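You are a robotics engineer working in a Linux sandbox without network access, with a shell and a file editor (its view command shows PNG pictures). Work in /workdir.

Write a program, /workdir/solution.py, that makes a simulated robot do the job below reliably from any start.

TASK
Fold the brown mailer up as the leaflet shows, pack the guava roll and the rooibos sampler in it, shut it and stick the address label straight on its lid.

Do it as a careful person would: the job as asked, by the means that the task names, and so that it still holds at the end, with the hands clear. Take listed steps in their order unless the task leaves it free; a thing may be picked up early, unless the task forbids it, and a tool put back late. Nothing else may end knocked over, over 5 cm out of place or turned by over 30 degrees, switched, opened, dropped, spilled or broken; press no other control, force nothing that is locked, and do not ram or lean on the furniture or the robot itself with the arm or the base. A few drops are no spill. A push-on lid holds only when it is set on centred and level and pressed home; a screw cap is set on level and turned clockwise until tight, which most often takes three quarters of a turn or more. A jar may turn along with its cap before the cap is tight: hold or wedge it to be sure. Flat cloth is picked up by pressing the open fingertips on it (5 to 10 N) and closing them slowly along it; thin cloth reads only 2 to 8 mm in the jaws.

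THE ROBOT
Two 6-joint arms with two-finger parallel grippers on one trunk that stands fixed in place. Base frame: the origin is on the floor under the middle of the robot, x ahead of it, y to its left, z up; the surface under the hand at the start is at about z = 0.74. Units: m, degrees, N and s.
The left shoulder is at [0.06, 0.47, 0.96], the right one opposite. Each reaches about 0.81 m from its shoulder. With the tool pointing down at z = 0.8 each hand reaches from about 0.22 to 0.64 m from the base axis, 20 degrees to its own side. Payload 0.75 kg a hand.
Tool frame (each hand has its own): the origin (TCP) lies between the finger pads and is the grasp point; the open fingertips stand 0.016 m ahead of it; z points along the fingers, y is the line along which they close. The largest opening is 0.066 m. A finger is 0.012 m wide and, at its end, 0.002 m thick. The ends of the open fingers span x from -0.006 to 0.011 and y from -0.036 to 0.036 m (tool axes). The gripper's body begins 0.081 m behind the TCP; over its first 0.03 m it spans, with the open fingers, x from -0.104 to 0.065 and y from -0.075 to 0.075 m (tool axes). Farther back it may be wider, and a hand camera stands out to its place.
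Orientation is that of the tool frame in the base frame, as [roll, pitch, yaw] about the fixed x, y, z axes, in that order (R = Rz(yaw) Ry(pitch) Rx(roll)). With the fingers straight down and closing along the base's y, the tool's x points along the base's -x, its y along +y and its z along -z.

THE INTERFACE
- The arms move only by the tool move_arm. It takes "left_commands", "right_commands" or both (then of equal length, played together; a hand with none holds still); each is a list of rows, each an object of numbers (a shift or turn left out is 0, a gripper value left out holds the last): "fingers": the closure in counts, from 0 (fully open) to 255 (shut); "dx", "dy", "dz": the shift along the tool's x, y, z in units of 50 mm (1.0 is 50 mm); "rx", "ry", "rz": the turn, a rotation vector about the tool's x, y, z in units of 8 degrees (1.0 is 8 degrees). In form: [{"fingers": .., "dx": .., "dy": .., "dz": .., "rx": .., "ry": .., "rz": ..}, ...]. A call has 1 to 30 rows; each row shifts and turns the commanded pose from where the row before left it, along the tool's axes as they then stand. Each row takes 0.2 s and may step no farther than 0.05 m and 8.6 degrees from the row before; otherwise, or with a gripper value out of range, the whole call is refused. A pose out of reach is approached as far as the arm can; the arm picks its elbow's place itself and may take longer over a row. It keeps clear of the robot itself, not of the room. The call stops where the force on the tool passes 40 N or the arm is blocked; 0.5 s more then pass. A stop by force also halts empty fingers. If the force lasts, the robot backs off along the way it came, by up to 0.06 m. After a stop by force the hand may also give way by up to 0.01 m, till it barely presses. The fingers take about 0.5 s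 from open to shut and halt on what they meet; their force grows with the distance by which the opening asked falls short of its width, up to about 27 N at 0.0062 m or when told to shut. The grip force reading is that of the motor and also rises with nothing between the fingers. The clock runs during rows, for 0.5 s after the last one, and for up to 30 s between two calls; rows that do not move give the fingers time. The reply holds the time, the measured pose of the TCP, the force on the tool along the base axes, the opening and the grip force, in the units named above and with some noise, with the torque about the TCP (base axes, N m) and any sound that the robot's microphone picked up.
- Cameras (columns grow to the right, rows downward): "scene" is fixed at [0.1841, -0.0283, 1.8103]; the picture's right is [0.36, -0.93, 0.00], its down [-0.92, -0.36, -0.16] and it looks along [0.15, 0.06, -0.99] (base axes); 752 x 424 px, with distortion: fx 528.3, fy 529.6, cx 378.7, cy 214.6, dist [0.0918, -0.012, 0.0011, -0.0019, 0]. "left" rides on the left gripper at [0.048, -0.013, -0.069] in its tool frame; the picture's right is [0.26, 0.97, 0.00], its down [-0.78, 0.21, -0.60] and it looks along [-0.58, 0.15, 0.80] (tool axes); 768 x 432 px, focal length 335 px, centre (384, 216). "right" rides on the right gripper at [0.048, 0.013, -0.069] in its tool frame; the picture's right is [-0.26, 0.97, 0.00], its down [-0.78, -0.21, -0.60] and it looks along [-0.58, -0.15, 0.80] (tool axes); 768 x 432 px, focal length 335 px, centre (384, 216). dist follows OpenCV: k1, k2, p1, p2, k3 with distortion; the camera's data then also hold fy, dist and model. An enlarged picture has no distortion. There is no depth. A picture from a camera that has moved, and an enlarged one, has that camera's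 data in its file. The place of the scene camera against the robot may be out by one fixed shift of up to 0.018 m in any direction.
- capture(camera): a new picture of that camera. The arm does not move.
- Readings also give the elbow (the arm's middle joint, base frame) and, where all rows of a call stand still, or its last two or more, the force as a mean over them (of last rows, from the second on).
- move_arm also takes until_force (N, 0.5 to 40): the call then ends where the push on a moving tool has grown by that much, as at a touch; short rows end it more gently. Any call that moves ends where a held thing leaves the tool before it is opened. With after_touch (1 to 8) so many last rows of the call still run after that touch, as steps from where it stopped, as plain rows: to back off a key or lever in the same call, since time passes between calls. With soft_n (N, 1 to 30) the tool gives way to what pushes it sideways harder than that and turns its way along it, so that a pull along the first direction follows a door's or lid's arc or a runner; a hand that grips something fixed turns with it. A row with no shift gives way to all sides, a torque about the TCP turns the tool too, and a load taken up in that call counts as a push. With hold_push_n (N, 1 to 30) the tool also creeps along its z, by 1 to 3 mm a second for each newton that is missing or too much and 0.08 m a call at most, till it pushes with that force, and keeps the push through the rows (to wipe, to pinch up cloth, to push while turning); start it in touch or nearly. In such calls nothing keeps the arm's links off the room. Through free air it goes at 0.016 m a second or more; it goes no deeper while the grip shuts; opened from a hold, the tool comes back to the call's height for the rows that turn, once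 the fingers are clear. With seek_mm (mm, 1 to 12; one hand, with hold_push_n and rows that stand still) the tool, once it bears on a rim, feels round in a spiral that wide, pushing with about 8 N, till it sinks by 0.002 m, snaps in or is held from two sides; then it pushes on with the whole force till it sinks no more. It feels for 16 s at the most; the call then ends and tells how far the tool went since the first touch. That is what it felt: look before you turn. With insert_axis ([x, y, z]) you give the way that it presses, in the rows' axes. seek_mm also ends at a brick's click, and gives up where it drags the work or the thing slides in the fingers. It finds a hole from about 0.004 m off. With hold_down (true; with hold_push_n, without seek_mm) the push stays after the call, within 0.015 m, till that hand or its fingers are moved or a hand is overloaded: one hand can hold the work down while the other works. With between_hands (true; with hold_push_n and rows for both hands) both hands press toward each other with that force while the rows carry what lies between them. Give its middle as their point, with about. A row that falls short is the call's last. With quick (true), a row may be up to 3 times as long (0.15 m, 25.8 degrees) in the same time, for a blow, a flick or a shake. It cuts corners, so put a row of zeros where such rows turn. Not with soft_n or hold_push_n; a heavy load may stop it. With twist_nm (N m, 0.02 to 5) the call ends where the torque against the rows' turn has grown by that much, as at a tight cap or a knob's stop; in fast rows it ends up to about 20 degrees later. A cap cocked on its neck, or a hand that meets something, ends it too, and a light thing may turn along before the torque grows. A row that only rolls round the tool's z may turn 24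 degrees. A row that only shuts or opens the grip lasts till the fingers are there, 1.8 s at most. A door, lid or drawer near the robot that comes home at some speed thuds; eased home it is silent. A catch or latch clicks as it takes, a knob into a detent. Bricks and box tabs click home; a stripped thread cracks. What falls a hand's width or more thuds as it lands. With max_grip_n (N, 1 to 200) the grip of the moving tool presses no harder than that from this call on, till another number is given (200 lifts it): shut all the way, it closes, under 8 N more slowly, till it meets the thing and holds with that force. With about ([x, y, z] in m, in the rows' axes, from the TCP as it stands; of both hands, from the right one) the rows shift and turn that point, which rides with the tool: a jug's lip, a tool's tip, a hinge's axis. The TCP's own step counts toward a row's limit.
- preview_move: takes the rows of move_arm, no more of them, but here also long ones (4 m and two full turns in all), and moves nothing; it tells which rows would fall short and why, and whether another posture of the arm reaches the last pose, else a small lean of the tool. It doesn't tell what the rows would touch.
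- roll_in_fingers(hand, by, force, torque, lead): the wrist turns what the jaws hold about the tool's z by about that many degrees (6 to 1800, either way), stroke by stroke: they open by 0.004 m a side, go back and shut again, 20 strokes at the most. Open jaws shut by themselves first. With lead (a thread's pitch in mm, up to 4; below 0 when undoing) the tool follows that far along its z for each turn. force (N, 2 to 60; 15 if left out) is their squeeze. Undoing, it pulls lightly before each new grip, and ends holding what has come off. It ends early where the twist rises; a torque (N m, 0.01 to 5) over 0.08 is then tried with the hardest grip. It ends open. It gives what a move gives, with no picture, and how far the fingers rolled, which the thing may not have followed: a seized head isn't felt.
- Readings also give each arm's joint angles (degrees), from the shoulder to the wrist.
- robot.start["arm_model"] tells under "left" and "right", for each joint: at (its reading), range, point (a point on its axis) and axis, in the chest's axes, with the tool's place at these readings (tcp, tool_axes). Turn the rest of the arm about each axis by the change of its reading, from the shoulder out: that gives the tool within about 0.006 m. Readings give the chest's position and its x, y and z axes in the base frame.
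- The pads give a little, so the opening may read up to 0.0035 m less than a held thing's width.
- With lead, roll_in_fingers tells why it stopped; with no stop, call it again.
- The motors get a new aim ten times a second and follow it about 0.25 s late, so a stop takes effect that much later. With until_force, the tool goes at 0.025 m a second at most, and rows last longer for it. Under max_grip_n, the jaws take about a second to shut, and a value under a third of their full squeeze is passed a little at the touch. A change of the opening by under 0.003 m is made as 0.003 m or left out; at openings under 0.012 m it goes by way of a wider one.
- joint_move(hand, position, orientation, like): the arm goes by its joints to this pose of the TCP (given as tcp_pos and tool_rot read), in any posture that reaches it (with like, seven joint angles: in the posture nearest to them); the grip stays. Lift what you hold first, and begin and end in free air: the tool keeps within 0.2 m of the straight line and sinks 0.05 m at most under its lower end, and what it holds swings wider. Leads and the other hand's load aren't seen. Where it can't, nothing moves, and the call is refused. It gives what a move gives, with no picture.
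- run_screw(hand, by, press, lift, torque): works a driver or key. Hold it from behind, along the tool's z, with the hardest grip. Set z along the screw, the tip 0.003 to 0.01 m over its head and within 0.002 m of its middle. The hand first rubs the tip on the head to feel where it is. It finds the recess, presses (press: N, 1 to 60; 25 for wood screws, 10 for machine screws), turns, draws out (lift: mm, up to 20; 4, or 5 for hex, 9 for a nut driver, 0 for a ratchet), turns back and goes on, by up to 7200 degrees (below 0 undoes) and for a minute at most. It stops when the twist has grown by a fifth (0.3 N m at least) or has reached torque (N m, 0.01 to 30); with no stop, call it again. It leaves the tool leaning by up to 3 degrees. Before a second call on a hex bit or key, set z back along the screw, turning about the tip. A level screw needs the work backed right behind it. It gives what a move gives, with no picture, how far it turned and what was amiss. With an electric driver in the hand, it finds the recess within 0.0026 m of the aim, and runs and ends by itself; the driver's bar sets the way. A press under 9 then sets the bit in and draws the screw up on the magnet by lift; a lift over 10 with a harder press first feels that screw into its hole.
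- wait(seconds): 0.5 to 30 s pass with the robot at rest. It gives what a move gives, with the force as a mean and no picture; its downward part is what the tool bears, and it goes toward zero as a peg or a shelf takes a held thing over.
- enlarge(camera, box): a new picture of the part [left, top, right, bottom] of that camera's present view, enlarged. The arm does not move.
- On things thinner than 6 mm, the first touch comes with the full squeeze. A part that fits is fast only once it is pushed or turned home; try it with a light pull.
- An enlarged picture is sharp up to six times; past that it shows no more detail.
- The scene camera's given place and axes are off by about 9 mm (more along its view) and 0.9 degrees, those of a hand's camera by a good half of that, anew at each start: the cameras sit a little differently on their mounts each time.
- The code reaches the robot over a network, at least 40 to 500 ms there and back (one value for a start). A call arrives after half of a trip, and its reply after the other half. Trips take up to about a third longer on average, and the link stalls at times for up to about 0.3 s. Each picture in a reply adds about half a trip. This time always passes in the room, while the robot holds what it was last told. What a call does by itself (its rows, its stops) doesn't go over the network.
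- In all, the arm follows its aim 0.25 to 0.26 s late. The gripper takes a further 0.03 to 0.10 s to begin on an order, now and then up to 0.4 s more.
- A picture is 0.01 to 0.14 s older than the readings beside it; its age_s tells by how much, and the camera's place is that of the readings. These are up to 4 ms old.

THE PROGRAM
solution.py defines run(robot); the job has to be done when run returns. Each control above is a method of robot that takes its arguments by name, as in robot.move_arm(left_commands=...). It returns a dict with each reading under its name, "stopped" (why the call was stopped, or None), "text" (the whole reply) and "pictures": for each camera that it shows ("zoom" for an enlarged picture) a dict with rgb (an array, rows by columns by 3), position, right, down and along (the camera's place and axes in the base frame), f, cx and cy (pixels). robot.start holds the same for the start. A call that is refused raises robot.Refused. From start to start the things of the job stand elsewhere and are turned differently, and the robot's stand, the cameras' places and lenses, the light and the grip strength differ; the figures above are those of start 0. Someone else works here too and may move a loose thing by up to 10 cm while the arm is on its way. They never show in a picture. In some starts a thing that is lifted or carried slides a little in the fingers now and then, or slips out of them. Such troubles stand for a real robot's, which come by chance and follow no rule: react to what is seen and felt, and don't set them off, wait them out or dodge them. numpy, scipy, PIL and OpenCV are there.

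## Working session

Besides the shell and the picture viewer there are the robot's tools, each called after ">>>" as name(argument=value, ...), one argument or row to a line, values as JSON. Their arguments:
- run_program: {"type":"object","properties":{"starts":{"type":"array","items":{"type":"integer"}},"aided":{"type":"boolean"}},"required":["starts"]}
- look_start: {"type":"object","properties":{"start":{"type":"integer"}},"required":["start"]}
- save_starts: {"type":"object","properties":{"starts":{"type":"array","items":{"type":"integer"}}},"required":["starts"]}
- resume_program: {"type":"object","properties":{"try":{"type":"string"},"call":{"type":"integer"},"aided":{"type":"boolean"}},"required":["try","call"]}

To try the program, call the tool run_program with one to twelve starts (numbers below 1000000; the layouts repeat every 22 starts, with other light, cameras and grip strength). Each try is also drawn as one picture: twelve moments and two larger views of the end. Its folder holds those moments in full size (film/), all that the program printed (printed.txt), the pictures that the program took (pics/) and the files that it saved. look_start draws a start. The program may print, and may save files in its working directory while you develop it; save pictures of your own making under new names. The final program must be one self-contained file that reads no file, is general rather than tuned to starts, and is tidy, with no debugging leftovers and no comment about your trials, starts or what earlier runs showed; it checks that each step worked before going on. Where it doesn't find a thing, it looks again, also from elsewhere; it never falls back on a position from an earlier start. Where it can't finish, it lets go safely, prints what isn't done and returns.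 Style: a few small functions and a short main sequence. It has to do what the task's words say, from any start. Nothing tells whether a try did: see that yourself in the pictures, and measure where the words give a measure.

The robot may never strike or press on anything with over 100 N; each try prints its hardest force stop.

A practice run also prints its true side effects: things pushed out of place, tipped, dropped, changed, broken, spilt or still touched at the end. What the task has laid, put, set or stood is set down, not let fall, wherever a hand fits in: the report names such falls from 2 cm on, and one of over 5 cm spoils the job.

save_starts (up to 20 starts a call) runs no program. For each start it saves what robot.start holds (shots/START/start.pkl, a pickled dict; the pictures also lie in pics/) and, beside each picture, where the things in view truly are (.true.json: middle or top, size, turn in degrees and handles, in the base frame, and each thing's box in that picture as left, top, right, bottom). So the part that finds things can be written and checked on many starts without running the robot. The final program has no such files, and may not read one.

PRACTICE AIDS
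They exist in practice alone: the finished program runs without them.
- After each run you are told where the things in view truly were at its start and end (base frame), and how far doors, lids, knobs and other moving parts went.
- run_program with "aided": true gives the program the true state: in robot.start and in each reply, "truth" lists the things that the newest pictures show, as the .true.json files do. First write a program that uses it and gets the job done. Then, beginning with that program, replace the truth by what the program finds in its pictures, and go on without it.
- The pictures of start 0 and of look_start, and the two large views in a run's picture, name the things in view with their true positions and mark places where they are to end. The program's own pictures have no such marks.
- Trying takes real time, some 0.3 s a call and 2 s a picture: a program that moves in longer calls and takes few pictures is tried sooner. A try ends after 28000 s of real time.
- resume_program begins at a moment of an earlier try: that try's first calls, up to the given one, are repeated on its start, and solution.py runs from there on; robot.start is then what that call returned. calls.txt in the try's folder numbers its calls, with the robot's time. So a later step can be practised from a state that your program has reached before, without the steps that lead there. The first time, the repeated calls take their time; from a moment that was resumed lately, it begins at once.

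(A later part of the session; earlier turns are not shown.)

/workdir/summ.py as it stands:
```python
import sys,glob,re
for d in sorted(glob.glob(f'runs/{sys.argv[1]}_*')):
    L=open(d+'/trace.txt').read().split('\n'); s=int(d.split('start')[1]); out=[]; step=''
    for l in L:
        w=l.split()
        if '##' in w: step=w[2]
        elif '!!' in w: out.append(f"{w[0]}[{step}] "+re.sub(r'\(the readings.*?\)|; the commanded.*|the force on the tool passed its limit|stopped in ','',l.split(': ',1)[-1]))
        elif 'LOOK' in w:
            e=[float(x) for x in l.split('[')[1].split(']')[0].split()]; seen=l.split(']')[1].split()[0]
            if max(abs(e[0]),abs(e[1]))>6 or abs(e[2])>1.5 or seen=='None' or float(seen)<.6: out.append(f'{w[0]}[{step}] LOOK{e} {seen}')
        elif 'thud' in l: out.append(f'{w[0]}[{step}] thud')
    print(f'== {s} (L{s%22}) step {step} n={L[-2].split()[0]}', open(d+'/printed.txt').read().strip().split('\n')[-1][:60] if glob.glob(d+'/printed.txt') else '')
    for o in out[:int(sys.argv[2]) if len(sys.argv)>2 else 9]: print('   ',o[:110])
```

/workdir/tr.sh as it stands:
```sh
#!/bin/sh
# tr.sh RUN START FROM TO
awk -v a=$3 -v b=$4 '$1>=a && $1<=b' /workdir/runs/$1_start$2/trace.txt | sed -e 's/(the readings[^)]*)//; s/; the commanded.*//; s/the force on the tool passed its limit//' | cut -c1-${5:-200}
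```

>>> run_program(
  starts=[110,111,112,115,122,129],
  aided=true,
)

```text
start 110: the program ran to its end; ended at 838 s after 650 calls; force stops 1, the hardest at 40 N; side effects: none; picture: runs/065_start110/film.png
truly, at the start (base frame, m): brown mailer middle [0.295, 0.048, 0.741], turned -63.0 degrees; guava roll middle [0.387, 0.362, 0.748], turned -71.0 degrees; brown mailer inside top [0.299, 0.05, 0.743], turned -63.0 degrees; rooibos sampler middle [0.238, 0.34, 0.749], turned -42.0 degrees; address label middle [0.528, -0.259, 0.815], turned -108.0 degrees; brown mailer right outer wall middle [0.351, -0.061, 0.741], turned to -0.0 degrees (shut 90.0, open 0.0); brown mailer right wall top middle [0.366, -0.091, 0.741], turned to 0.0 degrees (shut 90.0, open 0.0); brown mailer right back ear middle [0.423, -0.016, 0.741], turned to 0.0 degrees (shut 90.0, open 0.0); brown mailer right inner wall middle [0.38, -0.119, 0.741], turned to 0.0 degrees (shut 90.0, open 0.0); brown mailer right front ear middle [0.272, -0.092, 0.741], turned to -0.0 degrees (shut 90.0, open 0.0); brown mailer back wall middle [0.372, 0.087, 0.741], turned to -0.0 degrees (shut 90.0, open 0.0); brown mailer front wall middle [0.219, 0.01, 0.741], turned to 0.0 degrees (shut 90.0, open 0.0); brown mailer right lid wing middle [0.495, 0.033, 0.741], turned to 0.0 degrees (shut 90.0, open 0.0); brown mailer lid middle [0.448, 0.125, 0.741], turned to -0.0 degrees (shut 90.0, open 0.0); brown mailer left outer wall middle [0.24, 0.158, 0.741], turned to -0.0 degrees (shut 90.0, open 0.0); brown mailer left back ear middle [0.319, 0.189, 0.741], turned to 0.0 degrees (shut 90.0, open 0.0)
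truly, at the end (base frame, m): brown mailer middle [0.401, 0.049, 0.741], turned -89.0 degrees; guava roll middle [0.387, 0.362, 0.748], turned -71.0 degrees; brown mailer inside top [0.405, 0.049, 0.743], turned -89.0 degrees; rooibos sampler middle [0.238, 0.34, 0.749], turned -42.0 degrees; address label middle [0.528, -0.259, 0.815], turned -108.0 degrees; brown mailer right wall top middle [0.403, -0.085, 0.787], turned to 56.9 degrees (shut 90.0, open 0.0); brown mailer right lid wing middle [0.457, -0.054, 0.856], turned to 1.3 degrees (shut 90.0, open 0.0); brown mailer left lid wing middle [0.453, 0.153, 0.856], turned to 5.1 degrees (shut 90.0, open 0.0); brown mailer right inner wall middle [0.402, -0.06, 0.807], turned to 41.8 degrees (shut 90.0, open 0.0); brown mailer left wall top middle [0.4, 0.139, 0.801], turned to 84.0 degrees (shut 90.0, open 0.0); brown mailer right outer wall middle [0.402, -0.065, 0.763], turned to 45.6 degrees (shut 90.0, open 0.0); brown mailer left outer wall middle [0.4, 0.143, 0.771], turned to 89.6 degrees (shut 90.0, open 0.0); brown mailer right front ear middle [0.371, -0.041, 0.769], turned to 91.2 degrees (shut 90.0, open 0.0); brown mailer left front ear middle [0.369, 0.139, 0.769], turned to 89.5 degrees (shut 90.0, open 0.0); brown mailer left inner wall middle [0.4, 0.136, 0.772], turned to 95.3 degrees (shut 90.0, open 0.0); brown mailer left back ear middle [0.432, 0.14, 0.77], turned to 89.5 degrees (shut 90.0, open 0.0)
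truly, parts that move: brown mailer right outer wall turns from 90 (shut) to 0 (open) degrees: -0 at the start, -0 to 90.5 on the way, 45.6 at the end; brown mailer right wall top turns from 90 (shut) to 0 (open) degrees: 0 at the start, -0.2 to 99 on the way, 56.9 at the end; brown mailer right back ear turns from 90 (shut) to 0 (open) degrees: 0 at the start, -11.5 to 155.3 on the way, 89.5 at the end; brown mailer right inner wall turns from 90 (shut) to 0 (open) degrees: 0 at the start, -0.2 to 75.1 on the way, 41.8 at the end; brown mailer right front ear turns from 90 (shut) to 0 (open) degrees: -0 at the start, -5.9 to 154.5 on the way, 91.2 at the end; brown mailer back wall turns from 90 (shut) to 0 (open) degrees: -0 at the start, -0 to 92.4 on the way, 90.2 at the end; brown mailer front wall turns from 90 (shut) to 0 (open) degrees: 0 at the start, 0 to 138.8 on the way, 90.9 at the end; brown mailer right lid wing turns from 90 (shut) to 0 (open) degrees: 0 at the start, -1.7 to 8.2 on the way, 1.3 at the end
71 Trying to lay the mailer square: the mailer did not come along
513 Trying to fold the right side: the mailer is not to be made out
558 Trying to fold the right side: stopped in row 1 (right hand): the force on the tool passed its limit at 40 N (the readings are from after the stop); the commanded pose is now the measured one
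597 Trying to fold the right side: a pose is out of the right arm's reach
636 Trying to fold the right side: a pose is out of the right arm's reach
FAILED 8 fold the right side

start 111: the program ran to its end; ended at 815 s after 585 calls; force stops 0; side effects: none; picture: runs/065_start111/film.png
truly, at the start (base frame, m): brown mailer middle [0.311, -0.003, 0.741], turned -95.0 degrees; guava roll middle [0.492, 0.204, 0.748], turned -67.0 degrees; brown mailer inside top [0.315, -0.004, 0.743], turned -95.0 degrees; rooibos sampler middle [0.326, 0.305, 0.749], turned -117.0 degrees; address label middle [0.241, -0.46, 0.815], turned -96.0 degrees; brown mailer right outer wall middle [0.301, -0.126, 0.741], turned to -0.0 degrees (shut 90.0, open 0.0); brown mailer right back ear middle [0.386, -0.125, 0.741], turned to 0.0 degrees (shut 90.0, open 0.0); brown mailer right wall top middle [0.298, -0.159, 0.741], turned to 0.0 degrees (shut 90.0, open 0.0); brown mailer right inner wall middle [0.296, -0.191, 0.741], turned to 0.0 degrees (shut 90.0, open 0.0); brown mailer back wall middle [0.397, -0.01, 0.741], turned to -0.0 degrees (shut 90.0, open 0.0); brown mailer right front ear middle [0.217, -0.111, 0.741], turned to -0.0 degrees (shut 90.0, open 0.0); brown mailer right lid wing middle [0.473, -0.12, 0.741], turned to 0.0 degrees (shut 90.0, open 0.0); brown mailer front wall middle [0.225, 0.004, 0.741], turned to 0.0 degrees (shut 90.0, open 0.0); brown mailer lid middle [0.481, -0.017, 0.741], turned to -0.0 degrees (shut 90.0, open 0.0); brown mailer left back ear middle [0.404, 0.104, 0.741], turned to 0.0 degrees (shut 90.0, open 0.0); brown mailer left front ear middle [0.236, 0.118, 0.741], turned to -0.0 degrees (shut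 90.0, open 0.0)
truly, at the end (base frame, m): brown mailer middle [0.404, -0.05, 0.741], turned -96.0 degrees; guava roll middle [0.493, 0.273, 0.748], turned -65.0 degrees; brown mailer inside top [0.408, -0.051, 0.743], turned -96.0 degrees; rooibos sampler middle [0.326, 0.305, 0.749], turned -117.0 degrees; address label middle [0.241, -0.46, 0.815], turned -96.0 degrees; brown mailer right lid wing middle [0.463, -0.161, 0.855], turned to 0.1 degrees (shut 90.0, open 0.0); brown mailer left wall top middle [0.417, 0.081, 0.789], turned to 52.6 degrees (shut 90.0, open 0.0); brown mailer right inner wall middle [0.384, -0.238, 0.742], turned to 0.2 degrees (shut 90.0, open 0.0); brown mailer left inner wall middle [0.415, 0.055, 0.806], turned to 51.5 degrees (shut 90.0, open 0.0); brown mailer left lid wing middle [0.48, 0.045, 0.856], turned to 13.8 degrees (shut 90.0, open 0.0); brown mailer right wall top middle [0.388, -0.205, 0.742], turned to -0.1 degrees (shut 90.0, open 0.0); brown mailer right back ear middle [0.452, -0.171, 0.769], turned to -1.1 degrees (shut 90.0, open 0.0); brown mailer left outer wall middle [0.415, 0.062, 0.764], turned to 48.3 degrees (shut 90.0, open 0.0); brown mailer right front ear middle [0.333, -0.158, 0.77], turned to -0.7 degrees (shut 90.0, open 0.0); brown mailer right outer wall middle [0.391, -0.173, 0.742], turned to 0.3 degrees (shut 90.0, open 0.0); brown mailer left front ear middle [0.379, 0.041, 0.772], turned to 92.6 degrees (shut 90.0, open 0.0)
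truly, parts that move: brown mailer right outer wall turns from 90 (shut) to 0 (open) degrees: -0 at the start, -0 to 2.3 on the way, 0.3 at the end; brown mailer right back ear turns from 90 (shut) to 0 (open) degrees: 0 at the start, -9.4 to 0.4 on the way, -1.1 at the end; brown mailer right wall top turns from 90 (shut) to 0 (open) degrees: 0 at the start, -0.2 to 0.7 on the way, -0.1 at the end; brown mailer right inner wall turns from 90 (shut) to 0 (open) degrees: 0 at the start, 0 to 0.8 on the way, 0.2 at the end; brown mailer back wall turns from 90 (shut) to 0 (open) degrees: -0 at the start, -0 to 92.4 on the way, 82.5 at the end; brown mailer right front ear turns from 90 (shut) to 0 (open) degrees: -0 at the start, -10.2 to 0.1 on the way, -0.7 at the end; brown mailer right lid wing turns from 90 (shut) to 0 (open) degrees: 0 at the start, 0 to 0.1 on the way, 0.1 at the end; brown mailer front wall turns from 90 (shut) to 0 (open) degrees: 0 at the start, 0 to 141.3 on the way, 84.4 at the end
166 Trying to raise the back wall: the fingers do not have the wing
458 Trying to fold the left side: the side wall has sprung open
495 Trying to fold the left side: a pose is out of the left arm's reach
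534 Trying to fold the left side: a pose is out of the left arm's reach
573 Trying to fold the left side: a pose is out of the left arm's reach
FAILED 6 fold the left side

start 112: the program ran to its end; ended at 709 s after 538 calls; force stops 0; side effects: none; picture: runs/065_start112/film.png
truly, at the start (base frame, m): brown mailer middle [0.355, -0.009, 0.741], turned -117.0 degrees; guava roll middle [0.417, 0.327, 0.748], turned 60.0 degrees; brown mailer inside top [0.359, -0.011, 0.743], turned -117.0 degrees; rooibos sampler middle [0.297, 0.241, 0.749], turned -104.0 degrees; address label middle [0.305, -0.417, 0.815], turned -74.0 degrees; brown mailer right outer wall middle [0.299, -0.119, 0.741], turned to -0.0 degrees (shut 90.0, open 0.0); brown mailer right front ear middle [0.227, -0.072, 0.741], turned to -0.0 degrees (shut 90.0, open 0.0); brown mailer right wall top middle [0.284, -0.148, 0.741], turned to 0.0 degrees (shut 90.0, open 0.0); brown mailer left front ear middle [0.333, 0.132, 0.741], turned to -0.0 degrees (shut 90.0, open 0.0); brown mailer right inner wall middle [0.269, -0.176, 0.741], turned to 0.0 degrees (shut 90.0, open 0.0); brown mailer left outer wall middle [0.412, 0.1, 0.741], turned to -0.0 degrees (shut 90.0, open 0.0); brown mailer right back ear middle [0.378, -0.15, 0.741], turned to 0.0 degrees (shut 90.0, open 0.0); brown mailer front wall middle [0.279, 0.03, 0.741], turned to 0.0 degrees (shut 90.0, open 0.0); brown mailer left wall top middle [0.427, 0.129, 0.741], turned to 0.0 degrees (shut 90.0, open 0.0); brown mailer left inner wall middle [0.442, 0.158, 0.741], turned to 0.0 degrees (shut 90.0, open 0.0); brown mailer back wall middle [0.432, -0.049, 0.741], turned to -0.0 degrees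 (shut 90.0, open 0.0)
truly, at the end (base frame, m): brown mailer middle [0.423, -0.036, 0.741], turned -94.0 degrees; guava roll middle [0.417, 0.327, 0.748], turned 60.0 degrees; brown mailer inside top [0.427, -0.036, 0.743], turned -94.0 degrees; rooibos sampler middle [0.297, 0.241, 0.749], turned -104.0 degrees; address label middle [0.305, -0.417, 0.815], turned -74.0 degrees; brown mailer left inner wall middle [0.433, 0.108, 0.791], turned to 40.8 degrees (shut 90.0, open 0.0); brown mailer right lid wing middle [0.488, -0.144, 0.855], turned to 0.1 degrees (shut 90.0, open 0.0); brown mailer right inner wall middle [0.41, -0.223, 0.742], turned to 0.1 degrees (shut 90.0, open 0.0); label feeder middle [0.345, -0.405, 0.777], turned -74.0 degrees; brown mailer left wall top middle [0.433, 0.116, 0.76], turned to 51.6 degrees (shut 90.0, open 0.0); brown mailer left lid wing middle [0.498, 0.063, 0.856], turned to 12.9 degrees (shut 90.0, open 0.0); brown mailer right wall top middle [0.412, -0.191, 0.742], turned to 0.2 degrees (shut 90.0, open 0.0); brown mailer right front ear middle [0.356, -0.146, 0.77], turned to -0.7 degrees (shut 90.0, open 0.0); brown mailer right back ear middle [0.476, -0.154, 0.769], turned to -1.1 degrees (shut 90.0, open 0.0); brown mailer left outer wall middle [0.431, 0.086, 0.749], turned to 15.0 degrees (shut 90.0, open 0.0); brown mailer left front ear middle [0.395, 0.056, 0.772], turned to 90.7 degrees (shut 90.0, open 0.0)
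truly, parts that move: brown mailer right outer wall turns from 90 (shut) to 0 (open) degrees: -0 at the start, -0 to 4.6 on the way, 0.5 at the end; brown mailer right front ear turns from 90 (shut) to 0 (open) degrees: -0 at the start, -14.4 to 0.5 on the way, -0.7 at the end; brown mailer right wall top turns from 90 (shut) to 0 (open) degrees: 0 at the start, -0.2 to 0.3 on the way, 0.2 at the end; brown mailer left front ear turns from 90 (shut) to 0 (open) degrees: -0 at the start, -14.4 to 153.9 on the way, 90.7 at the end; brown mailer right inner wall turns from 90 (shut) to 0 (open) degrees: 0 at the start, 0 to 0.2 on the way, 0.1 at the end; brown mailer left outer wall turns from 90 (shut) to 0 (open) degrees: -0 at the start, -0 to 90.5 on the way, 15 at the end; brown mailer right back ear turns from 90 (shut) to 0 (open) degrees: 0 at the start, -10.9 to 0.7 on the way, -1.1 at the end; brown mailer front wall turns from 90 (shut) to 0 (open) degrees: 0 at the start, 0 to 143.2 on the way, 85.4 at the end
70 Trying to lay the mailer square: the mailer did not come along
378 Trying to fold the left side: the mailer is not to be made out
403 Trying to fold the left side: the mailer is not to be made out
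463 Trying to make room on the right: the fingers do not have the side wall
484 Trying to make room on the right: the fingers do not have the side wall
505 Trying to make room on the right: the fingers do not have the side wall
526 Trying to make room on the right: the fingers do not have the side wall
FAILED 7 make room on the right

start 115: the program ran to its end; ended at 789 s after 645 calls; force stops 3, the hardest at 50 N; side effects: none; picture: runs/065_start115/film.png
truly, at the start (base frame, m): brown mailer middle [0.284, -0.131, 0.741], turned -119.0 degrees; guava roll middle [0.528, 0.207, 0.748], turned 27.0 degrees; brown mailer inside top [0.287, -0.133, 0.743], turned -119.0 degrees; rooibos sampler middle [0.323, 0.231, 0.749], turned -140.0 degrees; address label middle [0.296, -0.539, 0.815], turned -101.0 degrees; brown mailer left inner wall middle [0.374, 0.034, 0.741], turned to 0.0 degrees (shut 90.0, open 0.0); brown mailer left wall top middle [0.359, 0.005, 0.741], turned to 0.0 degrees (shut 90.0, open 0.0); brown mailer left front ear middle [0.265, 0.01, 0.741], turned to -0.0 degrees (shut 90.0, open 0.0); brown mailer left outer wall middle [0.343, -0.023, 0.741], turned to -0.0 degrees (shut 90.0, open 0.0); brown mailer right lid wing middle [0.385, -0.304, 0.741], turned to 0.0 degrees (shut 90.0, open 0.0); brown mailer lid middle [0.434, -0.213, 0.741], turned to -0.0 degrees (shut 90.0, open 0.0); brown mailer tuck flap middle [0.504, -0.252, 0.741], turned to -0.0 degrees (shut 90.0, open 0.0); brown mailer left back ear middle [0.413, -0.071, 0.741], turned to 0.0 degrees (shut 90.0, open 0.0); brown mailer right back ear middle [0.303, -0.273, 0.741], turned to 0.0 degrees (shut 90.0, open 0.0); brown mailer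 back wall middle [0.36, -0.173, 0.741], turned to -0.0 degrees (shut 90.0, open 0.0); brown mailer front wall middle [0.209, -0.09, 0.741], turned to 0.0 degrees (shut 90.0, open 0.0)
truly, at the end (base frame, m): brown mailer middle [0.385, -0.052, 0.741], turned -73.0 degrees; guava roll middle [0.529, 0.242, 0.748], turned 23.0 degrees; brown mailer inside top [0.388, -0.051, 0.743], turned -73.0 degrees; rooibos sampler middle [0.323, 0.231, 0.749], turned -140.0 degrees; address label middle [0.296, -0.539, 0.815], turned -101.0 degrees; brown mailer left lid wing middle [0.42, 0.067, 0.856], turned to 5.8 degrees (shut 90.0, open 0.0); brown mailer left wall top middle [0.346, 0.075, 0.788], turned to 51.8 degrees (shut 90.0, open 0.0); brown mailer left inner wall middle [0.353, 0.053, 0.81], turned to 41.0 degrees (shut 90.0, open 0.0); brown mailer right front ear middle [0.361, -0.179, 0.77], turned to -0.7 degrees (shut 90.0, open 0.0); brown mailer right inner wall middle [0.439, -0.232, 0.742], turned to 0.1 degrees (shut 90.0, open 0.0); brown mailer left outer wall middle [0.352, 0.057, 0.763], turned to 47.3 degrees (shut 90.0, open 0.0); brown mailer right wall top middle [0.43, -0.201, 0.742], turned to 0.2 degrees (shut 90.0, open 0.0); brown mailer left back ear middle [0.393, 0.044, 0.773], turned to 91.3 degrees (shut 90.0, open 0.0); brown mailer right lid wing middle [0.481, -0.131, 0.855], turned to 0.1 degrees (shut 90.0, open 0.0); brown mailer right outer wall middle [0.42, -0.17, 0.742], turned to 0.2 degrees (shut 90.0, open 0.0); white plug middle [0.381, 0.356, 0.746], turned 170.0 degrees
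truly, parts that move: brown mailer left inner wall turns from 90 (shut) to 0 (open) degrees: 0 at the start, 0 to 72.8 on the way, 41 at the end; brown mailer left wall top turns from 90 (shut) to 0 (open) degrees: 0 at the start, 0 to 94.8 on the way, 51.8 at the end; brown mailer left front ear turns from 90 (shut) to 0 (open) degrees: -0 at the start, -13.4 to 153.8 on the way, 84.8 at the end; brown mailer left outer wall turns from 90 (shut) to 0 (open) degrees: -0 at the start, -0 to 90.6 on the way, 47.3 at the end; brown mailer right lid wing turns from 90 (shut) to 0 (open) degrees: 0 at the start, 0 to 0.1 on the way, 0.1 at the end; brown mailer lid turns from 90 (shut) to 0 (open) degrees: -0 at the start, -2.1 to 11.8 on the way, 1.1 at the end; brown mailer tuck flap turns from 90 (shut) to 0 (open) degrees: -0 at the start, -0 to 0.1 on the way, 0.1 at the end; brown mailer left back ear turns from 90 (shut) to 0 (open) degrees: 0 at the start, -10.7 to 153.9 on the way, 91.3 at the end
64 Trying to find the other things and make room: stopped in row 5 (left hand): the force on the tool passed its limit at 40 N (the readings are from after the stop); the commanded pose is now the measured one
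99 Trying to lay the mailer square: stopped in row 3 (right hand): the force on the tool passed its limit at 50 N (the readings are from after the stop); the commanded pose is now the measured one
212 Trying to raise the back wall: the fingers do not have the wing
262 Trying to raise the back wall: the fingers do not have the wing
514 Trying to fold the left side: the side wall has sprung open
555 Trying to fold the left side: a pose is out of the left arm's reach
594 Trying to fold the left side: a pose is out of the left arm's reach
633 Trying to fold the left side: a pose is out of the left arm's reach
FAILED 6 fold the left side

start 122: the program ran to its end; ended at 849 s after 671 calls; force stops 0; side effects: none; picture: runs/065_start122/film.png
truly, at the start (base frame, m): brown mailer middle [0.319, -0.14, 0.741], turned -121.0 degrees; guava roll middle [0.534, 0.146, 0.748], turned -96.0 degrees; brown mailer inside top [0.323, -0.142, 0.743], turned -121.0 degrees; rooibos sampler middle [0.353, 0.22, 0.749], turned -41.0 degrees; address label middle [0.295, -0.448, 0.815], turned -99.0 degrees; brown mailer right lid wing middle [0.414, -0.317, 0.741], turned to 0.0 degrees (shut 90.0, open 0.0); brown mailer lid middle [0.466, -0.227, 0.741], turned to -0.0 degrees (shut 90.0, open 0.0); brown mailer right back ear middle [0.334, -0.282, 0.741], turned to 0.0 degrees (shut 90.0, open 0.0); brown mailer back wall middle [0.393, -0.184, 0.741], turned to -0.0 degrees (shut 90.0, open 0.0); brown mailer tuck flap middle [0.535, -0.268, 0.741], turned to -0.0 degrees (shut 90.0, open 0.0); label feeder middle [0.336, -0.454, 0.777], turned -99.0 degrees; brown mailer right outer wall middle [0.257, -0.246, 0.741], turned to -0.0 degrees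 (shut 90.0, open 0.0); brown mailer left lid wing middle [0.519, -0.138, 0.741], turned to 0.0 degrees (shut 90.0, open 0.0); brown mailer right wall top middle [0.24, -0.275, 0.741], turned to 0.0 degrees (shut 90.0, open 0.0); brown mailer right inner wall middle [0.223, -0.302, 0.741], turned to 0.0 degrees (shut 90.0, open 0.0); brown mailer left back ear middle [0.45, -0.085, 0.741], turned to 0.0 degrees (shut 90.0, open 0.0)
truly, at the end (base frame, m): brown mailer middle [0.403, 0.025, 0.741], turned -88.0 degrees; guava roll middle [0.531, 0.207, 0.748], turned -92.0 degrees; brown mailer inside top [0.407, 0.025, 0.743], turned -88.0 degrees; rooibos sampler middle [0.351, 0.258, 0.749], turned -38.0 degrees; address label middle [0.295, -0.448, 0.815], turned -99.0 degrees; brown mailer left lid wing middle [0.45, 0.13, 0.856], turned to 11.9 degrees (shut 90.0, open 0.0); brown mailer right wall top middle [0.407, -0.105, 0.791], turned to 54.6 degrees (shut 90.0, open 0.0); brown mailer right lid wing middle [0.46, -0.077, 0.856], turned to 0.8 degrees (shut 90.0, open 0.0); brown mailer right inner wall middle [0.406, -0.079, 0.808], turned to 46.0 degrees (shut 90.0, open 0.0); brown mailer left wall top middle [0.4, 0.115, 0.801], turned to 88.1 degrees (shut 90.0, open 0.0); brown mailer right outer wall middle [0.406, -0.087, 0.764], turned to 50.6 degrees (shut 90.0, open 0.0); brown mailer left outer wall middle [0.4, 0.118, 0.771], turned to 89.5 degrees (shut 90.0, open 0.0); brown mailer right front ear middle [0.375, -0.066, 0.769], turned to 89.3 degrees (shut 90.0, open 0.0); brown mailer left front ear middle [0.369, 0.114, 0.769], turned to 89.5 degrees (shut 90.0, open 0.0); brown mailer left inner wall middle [0.4, 0.111, 0.772], turned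 to 91.2 degrees (shut 90.0, open 0.0); white plug middle [0.383, 0.426, 0.746], turned 169.0 degrees
truly, parts that move: brown mailer right lid wing turns from 90 (shut) to 0 (open) degrees: 0 at the start, -2 to 7.9 on the way, 0.8 at the end; brown mailer lid turns from 90 (shut) to 0 (open) degrees: -0 at the start, -1.7 to 11.7 on the way, 0.4 at the end; brown mailer right back ear turns from 90 (shut) to 0 (open) degrees: 0 at the start, -9.2 to 156.7 on the way, 89.5 at the end; brown mailer back wall turns from 90 (shut) to 0 (open) degrees: -0 at the start, -0 to 92.4 on the way, 90.8 at the end; brown mailer tuck flap turns from 90 (shut) to 0 (open) degrees: -0 at the start, -0 to 0.1 on the way, 0.1 at the end; brown mailer right outer wall turns from 90 (shut) to 0 (open) degrees: -0 at the start, -0 to 90.5 on the way, 50.6 at the end; brown mailer left lid wing turns from 90 (shut) to 0 (open) degrees: 0 at the start, -5.8 to 43.8 on the way, 11.9 at the end; brown mailer right wall top turns from 90 (shut) to 0 (open) degrees: 0 at the start, -0.3 to 98.8 on the way, 54.6 at the end
94 Trying to lay the mailer square: the mailer did not come along
205 Trying to raise the back wall: the fingers do not have the wing
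588 Trying to fold the right side: the mailer is not to be made out
613 Trying to fold the right side: the mailer is not to be made out
636 Trying to fold the right side: the mailer is not to be made out
659 Trying to fold the right side: the mailer is not to be made out
FAILED 8 fold the right side

start 129: the program ran to its end; ended at 822 s after 500 calls; force stops 0; side effects: none; picture: runs/065_start129/film.png
truly, at the start (base frame, m): brown mailer middle [0.295, -0.061, 0.741], turned -73.0 degrees; guava roll middle [0.489, 0.389, 0.748], turned -117.0 degrees; brown mailer inside top [0.299, -0.06, 0.743], turned -73.0 degrees; rooibos sampler middle [0.238, 0.302, 0.749], turned -64.0 degrees; address label middle [0.407, -0.339, 0.815], turned -78.0 degrees; brown mailer left lid wing middle [0.428, 0.089, 0.741], turned to 0.0 degrees (shut 90.0, open 0.0); brown mailer front wall middle [0.213, -0.087, 0.741], turned to 0.0 degrees (shut 90.0, open 0.0); brown mailer left back ear middle [0.342, 0.074, 0.741], turned to 0.0 degrees (shut 90.0, open 0.0); brown mailer right outer wall middle [0.332, -0.179, 0.741], turned to -0.0 degrees (shut 90.0, open 0.0); dryer leaflet middle [0.691, 0.205, 0.873], turned 93.0 degrees; brown mailer right front ear middle [0.248, -0.196, 0.741], turned to -0.0 degrees (shut 90.0, open 0.0); brown mailer back wall middle [0.377, -0.036, 0.741], turned to -0.0 degrees (shut 90.0, open 0.0); brown mailer right wall top middle [0.342, -0.21, 0.741], turned to 0.0 degrees (shut 90.0, open 0.0); brown mailer right back ear middle [0.41, -0.146, 0.741], turned to 0.0 degrees (shut 90.0, open 0.0); brown mailer left inner wall middle [0.239, 0.118, 0.741], turned to 0.0 degrees (shut 90.0, open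 0.0); brown mailer left outer wall middle [0.259, 0.056, 0.741], turned to -0.0 degrees (shut 90.0, open 0.0)
truly, at the end (base frame, m): brown mailer middle [0.416, -0.017, 0.741], turned -98.0 degrees; guava roll middle [0.489, 0.389, 0.748], turned -117.0 degrees; brown mailer inside top [0.42, -0.018, 0.743], turned -98.0 degrees; rooibos sampler middle [0.238, 0.302, 0.749], turned -64.0 degrees; address label middle [0.407, -0.339, 0.815], turned -78.0 degrees; label feeder middle [0.448, -0.33, 0.777], turned -78.0 degrees; brown mailer right lid wing middle [0.474, -0.13, 0.855], turned to 0.1 degrees (shut 90.0, open 0.0); brown mailer left inner wall middle [0.436, 0.124, 0.789], turned to 50.8 degrees (shut 90.0, open 0.0); brown mailer right inner wall middle [0.39, -0.203, 0.742], turned to 0.1 degrees (shut 90.0, open 0.0); brown mailer left wall top middle [0.438, 0.134, 0.759], turned to 48.0 degrees (shut 90.0, open 0.0); brown mailer right wall top middle [0.394, -0.171, 0.742], turned to 0.4 degrees (shut 90.0, open 0.0); brown mailer left lid wing middle [0.498, 0.075, 0.856], turned to 15.2 degrees (shut 90.0, open 0.0); brown mailer right back ear middle [0.46, -0.139, 0.769], turned to -0.9 degrees (shut 90.0, open 0.0); brown mailer left front ear middle [0.394, 0.077, 0.773], turned to 90.0 degrees (shut 90.0, open 0.0); brown mailer right front ear middle [0.34, -0.122, 0.769], turned to -0.8 degrees (shut 90.0, open 0.0); brown mailer left outer wall middle [0.433, 0.104, 0.749], turned to 14.0 degrees (shut 90.0, open 0.0)
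truly, parts that move: brown mailer left lid wing turns from 90 (shut) to 0 (open) degrees: 0 at the start, -4.5 to 43.2 on the way, 15.2 at the end; brown mailer front wall turns from 90 (shut) to 0 (open) degrees: 0 at the start, 0 to 139 on the way, 82.8 at the end; brown mailer left back ear turns from 90 (shut) to 0 (open) degrees: 0 at the start, -10.8 to 154.3 on the way, 76.7 at the end; brown mailer right outer wall turns from 90 (shut) to 0 (open) degrees: -0 at the start, -0.1 to 3.5 on the way, 0 at the end; brown mailer right front ear turns from 90 (shut) to 0 (open) degrees: -0 at the start, -6.3 to 1.7 on the way, -0.8 at the end; brown mailer back wall turns from 90 (shut) to 0 (open) degrees: -0 at the start, -0 to 92.1 on the way, 81.6 at the end; brown mailer right wall top turns from 90 (shut) to 0 (open) degrees: 0 at the start, -0.3 to 0.5 on the way, 0.4 at the end; brown mailer right back ear turns from 90 (shut) to 0 (open) degrees: 0 at the start, -10.8 to 0.2 on the way, -0.9 at the end
359 Trying to fold the left side: the mailer is not to be made out
425 Trying to make room on the right: the fingers do not have the side wall
446 Trying to make room on the right: the fingers do not have the side wall
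467 Trying to make room on the right: the fingers do not have the side wall
488 Trying to make room on the right: the fingers do not have the side wall
FAILED 7 make room on the right
```

```bash
cd /workdir && python summ.py 065 14; grep -c SHORT runs/065*/trace.txt; grep SHORT runs/065*/trace.txt | sed -e 's/L(.*SHORT/SHORT/; s/R(.*SHORT/SHORT/' | cut -c1-220 | head -12
```

```text
== 110 (L0) step 8 n=650 FAILED 8 fold the right side
    71[2] the mailer did not come along
    513[8] LOOK[1.7, -4.0, 0.8] None
    513[8] the mailer is not to be made out
    558[8] row 1 (right hand):  at 40 N 
    597[8] a pose is out of the right arm's reach
    622[8] LOOK[0.2, -2.4, 1.0] 0.59
    636[8] a pose is out of the right arm's reach
== 111 (L1) step 6 n=585 FAILED 6 fold the left side
    166[4] the fingers do not have the wing
    458[6] LOOK[-2.3, 0.6, -0.1] 0.54
    458[6] the side wall has sprung open
    495[6] a pose is out of the left arm's reach
    534[6] a pose is out of the left arm's reach
    573[6] a pose is out of the left arm's reach
== 112 (L2) step 7 n=538 FAILED 7 make room on the right
    70[2] the mailer did not come along
    378[6] LOOK[5.1, -6.3, 1.6] None
    378[6] the mailer is not to be made out
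    403[6] LOOK[5.1, -6.3, 1.6] None
    403[6] the mailer is not to be made out
    426[6] LOOK[-1.5, -2.6, 0.6] 0.51
    463[7] the fingers do not have the side wall
    484[7] the fingers do not have the side wall
    505[7] the fingers do not have the side wall
    526[7] the fingers do not have the side wall
== 115 (L5) step 6 n=645 FAILED 6 fold the left side
    64[1] row 5 (left hand):  at 40 N 
    99[2] row 3 (right hand):  at 50 N 
    212[4] the fingers do not have the wing
    262[4] the fingers do not have the wing
    514[6] LOOK[4.8, 0.7, -0.2] 0.5
    514[6] the side wall has sprung open
    555[6] a pose is out of the left arm's reach
    594[6] a pose is out of the left arm's reach
    633[6] a pose is out of the left arm's reach
== 122 (L12) step 8 n=671 FAILED 8 fold the right side
    94[2] the mailer did not come along
    205[4] the fingers do not have the wing
    458[6] LOOK[-0.3, -3.7, -0.1] 0.51
    588[8] LOOK[0.5, -4.5, -0.3] None
    588[8] the mailer is not to be made out
    613[8] LOOK[-2.5, -4.4, -0.5] None
    613[8] the mailer is not to be made out
    636[8] LOOK[-1.6, -4.4, -0.5] None
    636[8] the mailer is not to be made out
    659[8] LOOK[-1.6, -4.4, -0.7] None
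    659[8] the mailer is not to be made out
== 129 (L19) step 7 n=500 FAILED 7 make room on the right
    234[4] LOOK[-0.6, -6.3, -0.5] 0.86
    247[5] LOOK[-1.3, -6.9, 0.1] 0.7
    269[5] LOOK[0.0, -6.4, -0.3] 0.91
    359[6] LOOK[6.4, -8.0, 1.1] None
    359[6] the mailer is not to be made out
    386[6] LOOK[-0.8, -7.2, 0.1] 0.52
    425[7] the fingers do not have the side wall
    440[7] LOOK[-0.4, -7.0, 0.2] 0.68
    446[7] the fingers do not have the side wall
    461[7] LOOK[-0.9, -6.2, -0.2] 0.93
    467[7] the fingers do not have the side wall
    482[7] LOOK[-0.1, -6.6, -0.2] 0.93
    488[7] the fingers do not have the side wall
runs/065_start110/trace.txt:0
runs/065_start111/trace.txt:3
runs/065_start112/trace.txt:0
runs/065_start115/trace.txt:1
runs/065_start122/trace.txt:3
runs/065_start129/trace.txt:4
runs/065_start111/trace.txt:228 press:758 SHORT right hand would fall short: row 1 (row 1: the arm would meet the robot's body; short by 0.011 m and 1.0 degrees; no clear posture reaches the last pose from here; it does 
runs/065_start111/trace.txt:230 press:758 SHORT right hand would fall short: row 1 (row 1: the arm would meet the robot's body; short by 0.01 m and 1.0 degrees; no clear posture reaches the last pose from here; it does w
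runs/065_start111/trace.txt:232 press:758 SHORT right hand would fall short: row 1 (row 1: the arm would meet the robot's body; short by 0.01 m and 1.0 degrees; no clear posture reaches the last pose from here; it does w
runs/065_start115/trace.txt:324 press:758 SHORT right hand would fall short: row 1 (row 1: the arm would meet the robot's body; short by 0.005 m and 1.0 degrees; no clear posture reaches the last pose from here; it does 
runs/065_start122/trace.txt:267 press:758 SHORT right hand would fall short: row 1 (row 1: the arm would meet the robot's body; short by 0.004 m and 1.0 degrees; no clear posture reaches the last pose from here; it does 
runs/065_start122/trace.txt:269 press:758 SHORT right hand would fall short: row 1 (row 1: the arm would meet the robot's body; short by 0.004 m and 1.0 degrees; no clear posture reaches the last pose from here; it does 
runs/065_start122/trace.txt:271 press:758 SHORT right hand would fall short: row 1 (row 1: the arm would meet the robot's body; short by 0.003 m and 0.0 degrees; no clear posture reaches the last pose from here; it does 
runs/065_start129/trace.txt:164 press:758 SHORT right hand would fall short: row 1 (row 1: the arm would meet the robot's body; short by 0.004 m and 1.0 degrees; no clear posture reaches the last pose from here; it does 
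runs/065_start129/trace.txt:166 press:758 SHORT right hand would fall short: row 1 (row 1: the arm would meet the robot's body; short by 0.014 m and 2.0 degrees; no clear posture reaches the last pose from here; it does 
runs/065_start129/trace.txt:168 press:758 SHORT right hand would fall short: row 1 (row 1: the arm would meet the robot's body; short by 0.013 m and 2.0 degrees; no clear posture reaches the last pose from here; it does 
runs/065_start129/trace.txt:170 press:758 SHORT right hand would fall short: row 1 (row 1: the arm would meet the robot's body; short by 0.011 m and 1.0 degrees; no clear posture reaches the last pose from here; it does 
```

```bash
cd /workdir && echo 111; ./tr.sh 065 111 395 458 170; echo 110; ./tr.sh 065 110 325 400 170
```

```text
111
395 raise_sid:1126 L(-197,-6,26)e(-1,-1,-0)F(2,2,5)g65.7 B(1,-1,1,0) 
397 raise_sid:1126 L(-197,-6,14)e(0,-0,-0)F(2,3,5)g65.7 B(1,-1,1,0) 
399 raise_sid:1128 L(-198,-7,5)e(-1,-2,1)F(-6,-11,9)g66.1 B(1,-1,1,0) 
401 raise_sid:1129 L(-184,-4,5)e(-7,1,1)F(-15,-16,7)g66.1 B(1,-1,1,0) 
403 raise_sid:1131 L(-58,-2,120)e(-3,1,1)F(-14,-16,-1)g65.7 B(1,-1,1,0) 
404 raise_sid:1132 B(1,-1,1,0) 
406 raise_sid:1133 L(-187,-3,112)e(-1,1,0)F(7,13,-3)g65.7 B(1,-1,1,0) 
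409 raise_sid:1134 LOOK [-1.3  0.9 -0.3] 0.79 wallb=81 lid=1 wallf=85 wingL=15 outerL=1 | LG=14 bW=82 fW=84
411 raise_sid:1124 L(-190,-6,96)e(-1,-0,1)F(-8,-13,0)g65.7 B(1,-1,1,0) 
413 raise_sid:1126 L(-195,-6,25)e(1,-1,-1)F(2,3,4)g65.7 B(1,-1,1,0) 
415 raise_sid:1126 L(-198,-8,13)e(-0,-2,-1)F(-1,-2,4)g65.7 B(1,-1,1,0) 
417 raise_sid:1128 L(-198,-6,5)e(-1,-0,2)F(-7,-14,8)g65.7 B(1,-1,1,0) 
419 raise_sid:1129 L(-183,-1,4)e(-13,4,1)F(-17,-19,6)g66.1 B(2,-1,1,0) 
421 raise_sid:1131 L(-60,-0,121)e(-4,3,2)F(-14,-17,-1)g65.7 B(2,0,1,0) LWT=8 LiW=7 LoW=85 
422 raise_sid:1132 B(2,0,1,0) 
424 raise_sid:1133 L(-187,-1,114)e(-1,2,2)F(8,13,-3)g65.7 B(2,0,1,0) LWT=2 LiW=1 LoW=45 
427 raise_sid:1134 LOOK [-1.9  0.4 -0.3] 0.78 wallb=81 lid=1 wallf=85 wingL=15 outerL=47 | LG=14 LoW=45 bW=82 fW=84
429 roll_side:1149 L(-246,-10,71)e(0,2,3)F(2,3,5)g65.7 B(2,-0,1,1) 
431 roll_side:1150 L(-87,-12,75)e(-1,4,5)F(-8,-11,5)g65.7 B(2,-0,1,1) LWT=42 LiW=14 LoW=91 
433 guide:742 L(-74,-8,57)e(-2,5,5)F(-11,-13,5)g49.8 B(2,-0,1,1) LWT=72 
435 guide:742 L(-74,-6,45)e(-1,5,7)F(-11,-13,4)g47.1 B(2,-0,1,1) LWT=82 LiW=28 
437 guide:742 L(-78,-4,33)e(1,4,7)F(-12,-15,4)g35.7 B(2,-0,1,1) LWT=92 LiW=45 
439 guide:742 L(-83,-4,27)e(0,0,0)F(-6,-6,1)g24.7 B(2,-0,1,-0) LfE=89 LiW=63 bW=85  STOP stopped in row 1 (left hand): the held thing left the tool
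441 guide:742 L(-84,-8,22)e(-0,-0,2)F(6,7,3)g25.1 B(1,-1,1,1) 
443 guide:742 L(-87,-8,24)e(3,0,4)F(16,18,-5)g17.5 B(1,-1,2,-0) LWT=82 LiW=86 
445 roll_side:1156 L(-87,-8,24)e(3,0,4)F(17,16,-6)g17.1 B(1,-1,2,-0) 
447 guide:742 L(-87,-7,22)e(3,1,16)F(-10,-15,16)g17.5 B(1,-1,1,-0) 
449 guide:742 L(-86,-6,13)e(4,2,7)F(-3,-7,17)g19.0 B(2,1,1,-0) LiW=89 
451 roll_side:1159 L(-86,-6,13)e(0,-0,-0)F(-1,-2,9)g19.0 B(2,1,1,-0) 
453 roll_side:1160 L(-86,-6,13)e(-0,-0,-0)F(-4,-6,2)g29.6 B(1,0,1,-0) LWT=77 LiW=86 
455 roll_side:1161 L(-85,-6,101)e(1,1,3)F(-2,-2,-6)g29.6 B(-2,1,1,-0) LWT=53 LiW=52 LoW=51 
458 fold_side:1187 LOOK [-2.3  0.6 -0.1] 0.54 wallb=82 lid=1 wallf=86 wingL=16 outerL=52 innerL=100 | LG=14 LWT=53 LbE=89 LfE=89 LiW=52 LoW=51 fW=84
458 !! Trying to fold the left side: the side wall has sprung open
110
326 straighte:1108 L(-80,-80,49)e(-2,0,1)F(-8,-7,4)g0.0 B(-0,1,1,-0) 
328 straighte:1109 L(-78,-58,50)e(-0,-3,2)F(-13,-17,9)g0.0 B(-1,2,1,-1) fW=92 
330 straighte:1110 L(-142,-84,79)e(-2,1,-1)F(8,9,-7)g0.0 B(-1,2,1,-1) fW=83 
332 raise_sid:1124 L(-192,-6,94)e(-2,-0,-1)F(-5,-13,0)g65.4 B(-1,2,1,-1) 
334 raise_sid:1126 L(-196,-6,26)e(-0,-1,-0)F(2,2,5)g65.4 B(-1,2,1,-1) 
336 raise_sid:1126 L(-198,-5,14)e(-1,0,0)F(3,3,4)g65.4 B(-1,2,1,-1) 
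338 raise_sid:1128 L(-200,-7,5)e(-3,-2,1)F(-7,-9,12)g65.7 B(-1,2,1,-1) 
340 raise_sid:1129 L(-183,-3,5)e(-10,2,1)F(-16,-15,9)g66.0 B(-1,2,1,-1) 
342 raise_sid:1131 L(-58,-1,118)e(-2,2,-1)F(-13,-12,-0)g65.7 B(0,2,1,-1) LWT=12 LiW=7 
343 raise_sid:1132 B(0,2,1,-1) 
345 raise_sid:1133 L(-187,-5,110)e(-1,-1,-2)F(8,12,-5)g65.4 B(0,2,1,-1) LWT=6 LiW=1 LoW=44 
348 raise_sid:1134 LOOK [ 0.7 -1.3  0.5] 0.79 wallb=83 lid=-0 wallf=85 wingL=13 outerL=48 | LG=13 LWT=6 LoW=44 bW=83 fW=83
350 roll_side:1149 L(-245,-14,70)e(1,-1,1)F(1,3,6)g65.4 B(-1,1,1,-1) 
352 roll_side:1150 L(-86,-14,70)e(-0,2,0)F(-9,-10,5)g65.4 B(-1,1,1,-1) LWT=48 LfE=94 LiW=14 LoW=91 
354 guide:742 L(-73,-10,54)e(-1,3,2)F(-12,-13,5)g49.6 B(-1,1,1,-1) LWT=79 
356 guide:742 L(-74,-8,42)e(-0,3,4)F(-10,-11,4)g46.2 B(-1,1,1,-1) LWT=83 LiW=32 
358 guide:742 L(-78,-6,30)e(-0,3,4)F(-12,-12,4)g33.5 B(-1,1,1,-1) LWT=87 LiW=56 
360 guide:742 L(-83,-6,24)e(0,0,0)F(1,0,1)g24.8 B(-1,1,1,-1) LbE=89 LfE=89 LiW=70  STOP stopped in row 1 (left hand): the held thing left the tool
362 guide:742 L(-83,-8,21)e(1,0,1)F(6,6,3)g24.5 B(-1,2,1,-1) 
364 guide:742 L(-89,-8,22)e(1,0,2)F(7,5,-6)g8.1 B(1,2,2,-1) LWT=70 LiW=110 
366 roll_side:1156 L(-89,-7,22)e(1,1,2)F(7,7,-6)g8.7 B(0,2,2,-1) 
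368 guide:742 L(-88,-4,18)e(2,4,12)F(3,1,14)g9.3 B(2,5,2,-1) LWT=76 LiW=104 
370 guide:742 L(-91,-8,3)e(-1,-0,-3)F(-5,-5,14)g9.0 B(-1,3,1,0) LWT=80 LiW=100 
372 roll_side:1159 L(-91,-8,3)e(0,0,-0)F(2,1,12)g9.0 B(-1,3,1,0) 
374 roll_side:1160 L(-91,-7,3)e(-1,1,0)F(-7,-7,4)g29.8 B(3,5,1,0) 
376 roll_side:1161 L(-92,-8,89)e(-1,-0,1)F(-2,-2,-6)g29.8 B(2,5,1,0) 
379 fold_side:1187 LOOK [ 1.5 -2.   0.5] 0.64 wallb=83 lid=0 wallf=85 wingL=12 outerL=89 innerL=100 | LG=13 LWT=80 LbE=89 LfE=89 LiW=100 LoW=90 bW=83 fW=83
381 press:754 L(-90,-9,75)e(-1,-1,4)F(2,2,4)g0.0 B(-1,2,1,-0) 
383 press:756 L(-88,-8,63)e(0,0,0)F(1,0,6)g0.0 B(-1,2,1,-0) 
385 press:758 L(-88,-7,63)e(0,1,1)F(-6,-5,15)g0.0 B(-0,2,2,-0)  >>heard: click, click
387 press:758 L(-88,-7,62)e(1,1,0)F(0,-1,21)g0.0 B(-0,2,2,-0) LWT=87 LiW=92 bW=88 fW=88 
389 lock_side:1168 L(-88,-7,101)e(0,1,-1)F(-1,-2,-8)g0.0 B(-1,2,1,-0) 
391 stand_by:772 L(-252,-35,158)e(1,2,-2)F(6,12,-2)g66.0 B(-1,2,1,-0) 
393 let_go:777 R(50,-10,10)e(-5,5,7)F(2,-0,-6)g0.0 B(-1,2,1,-0) 
395 let_go:781 R(64,-9,108)e(-9,9,32)F(-13,10,-3)g0.0 B(-1,2,1,-0) 
397 stand_by:772 R(253,-2,179)e(-3,1,19)F(-7,11,-2)g65.7 B(-1,2,1,-0) 
397 ## 7 make room on the right t=556 box (422,8,-94)
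400 shift:1050 LOOK [ 0.8 -2.1  0. ] 1.0 wallb=88 lid=-0 wallf=88 wingL=14 outerL=89 innerL=104 | LG=13 LWT=88 LbE=90 LfE=90 LiW=91 LoW=90
```

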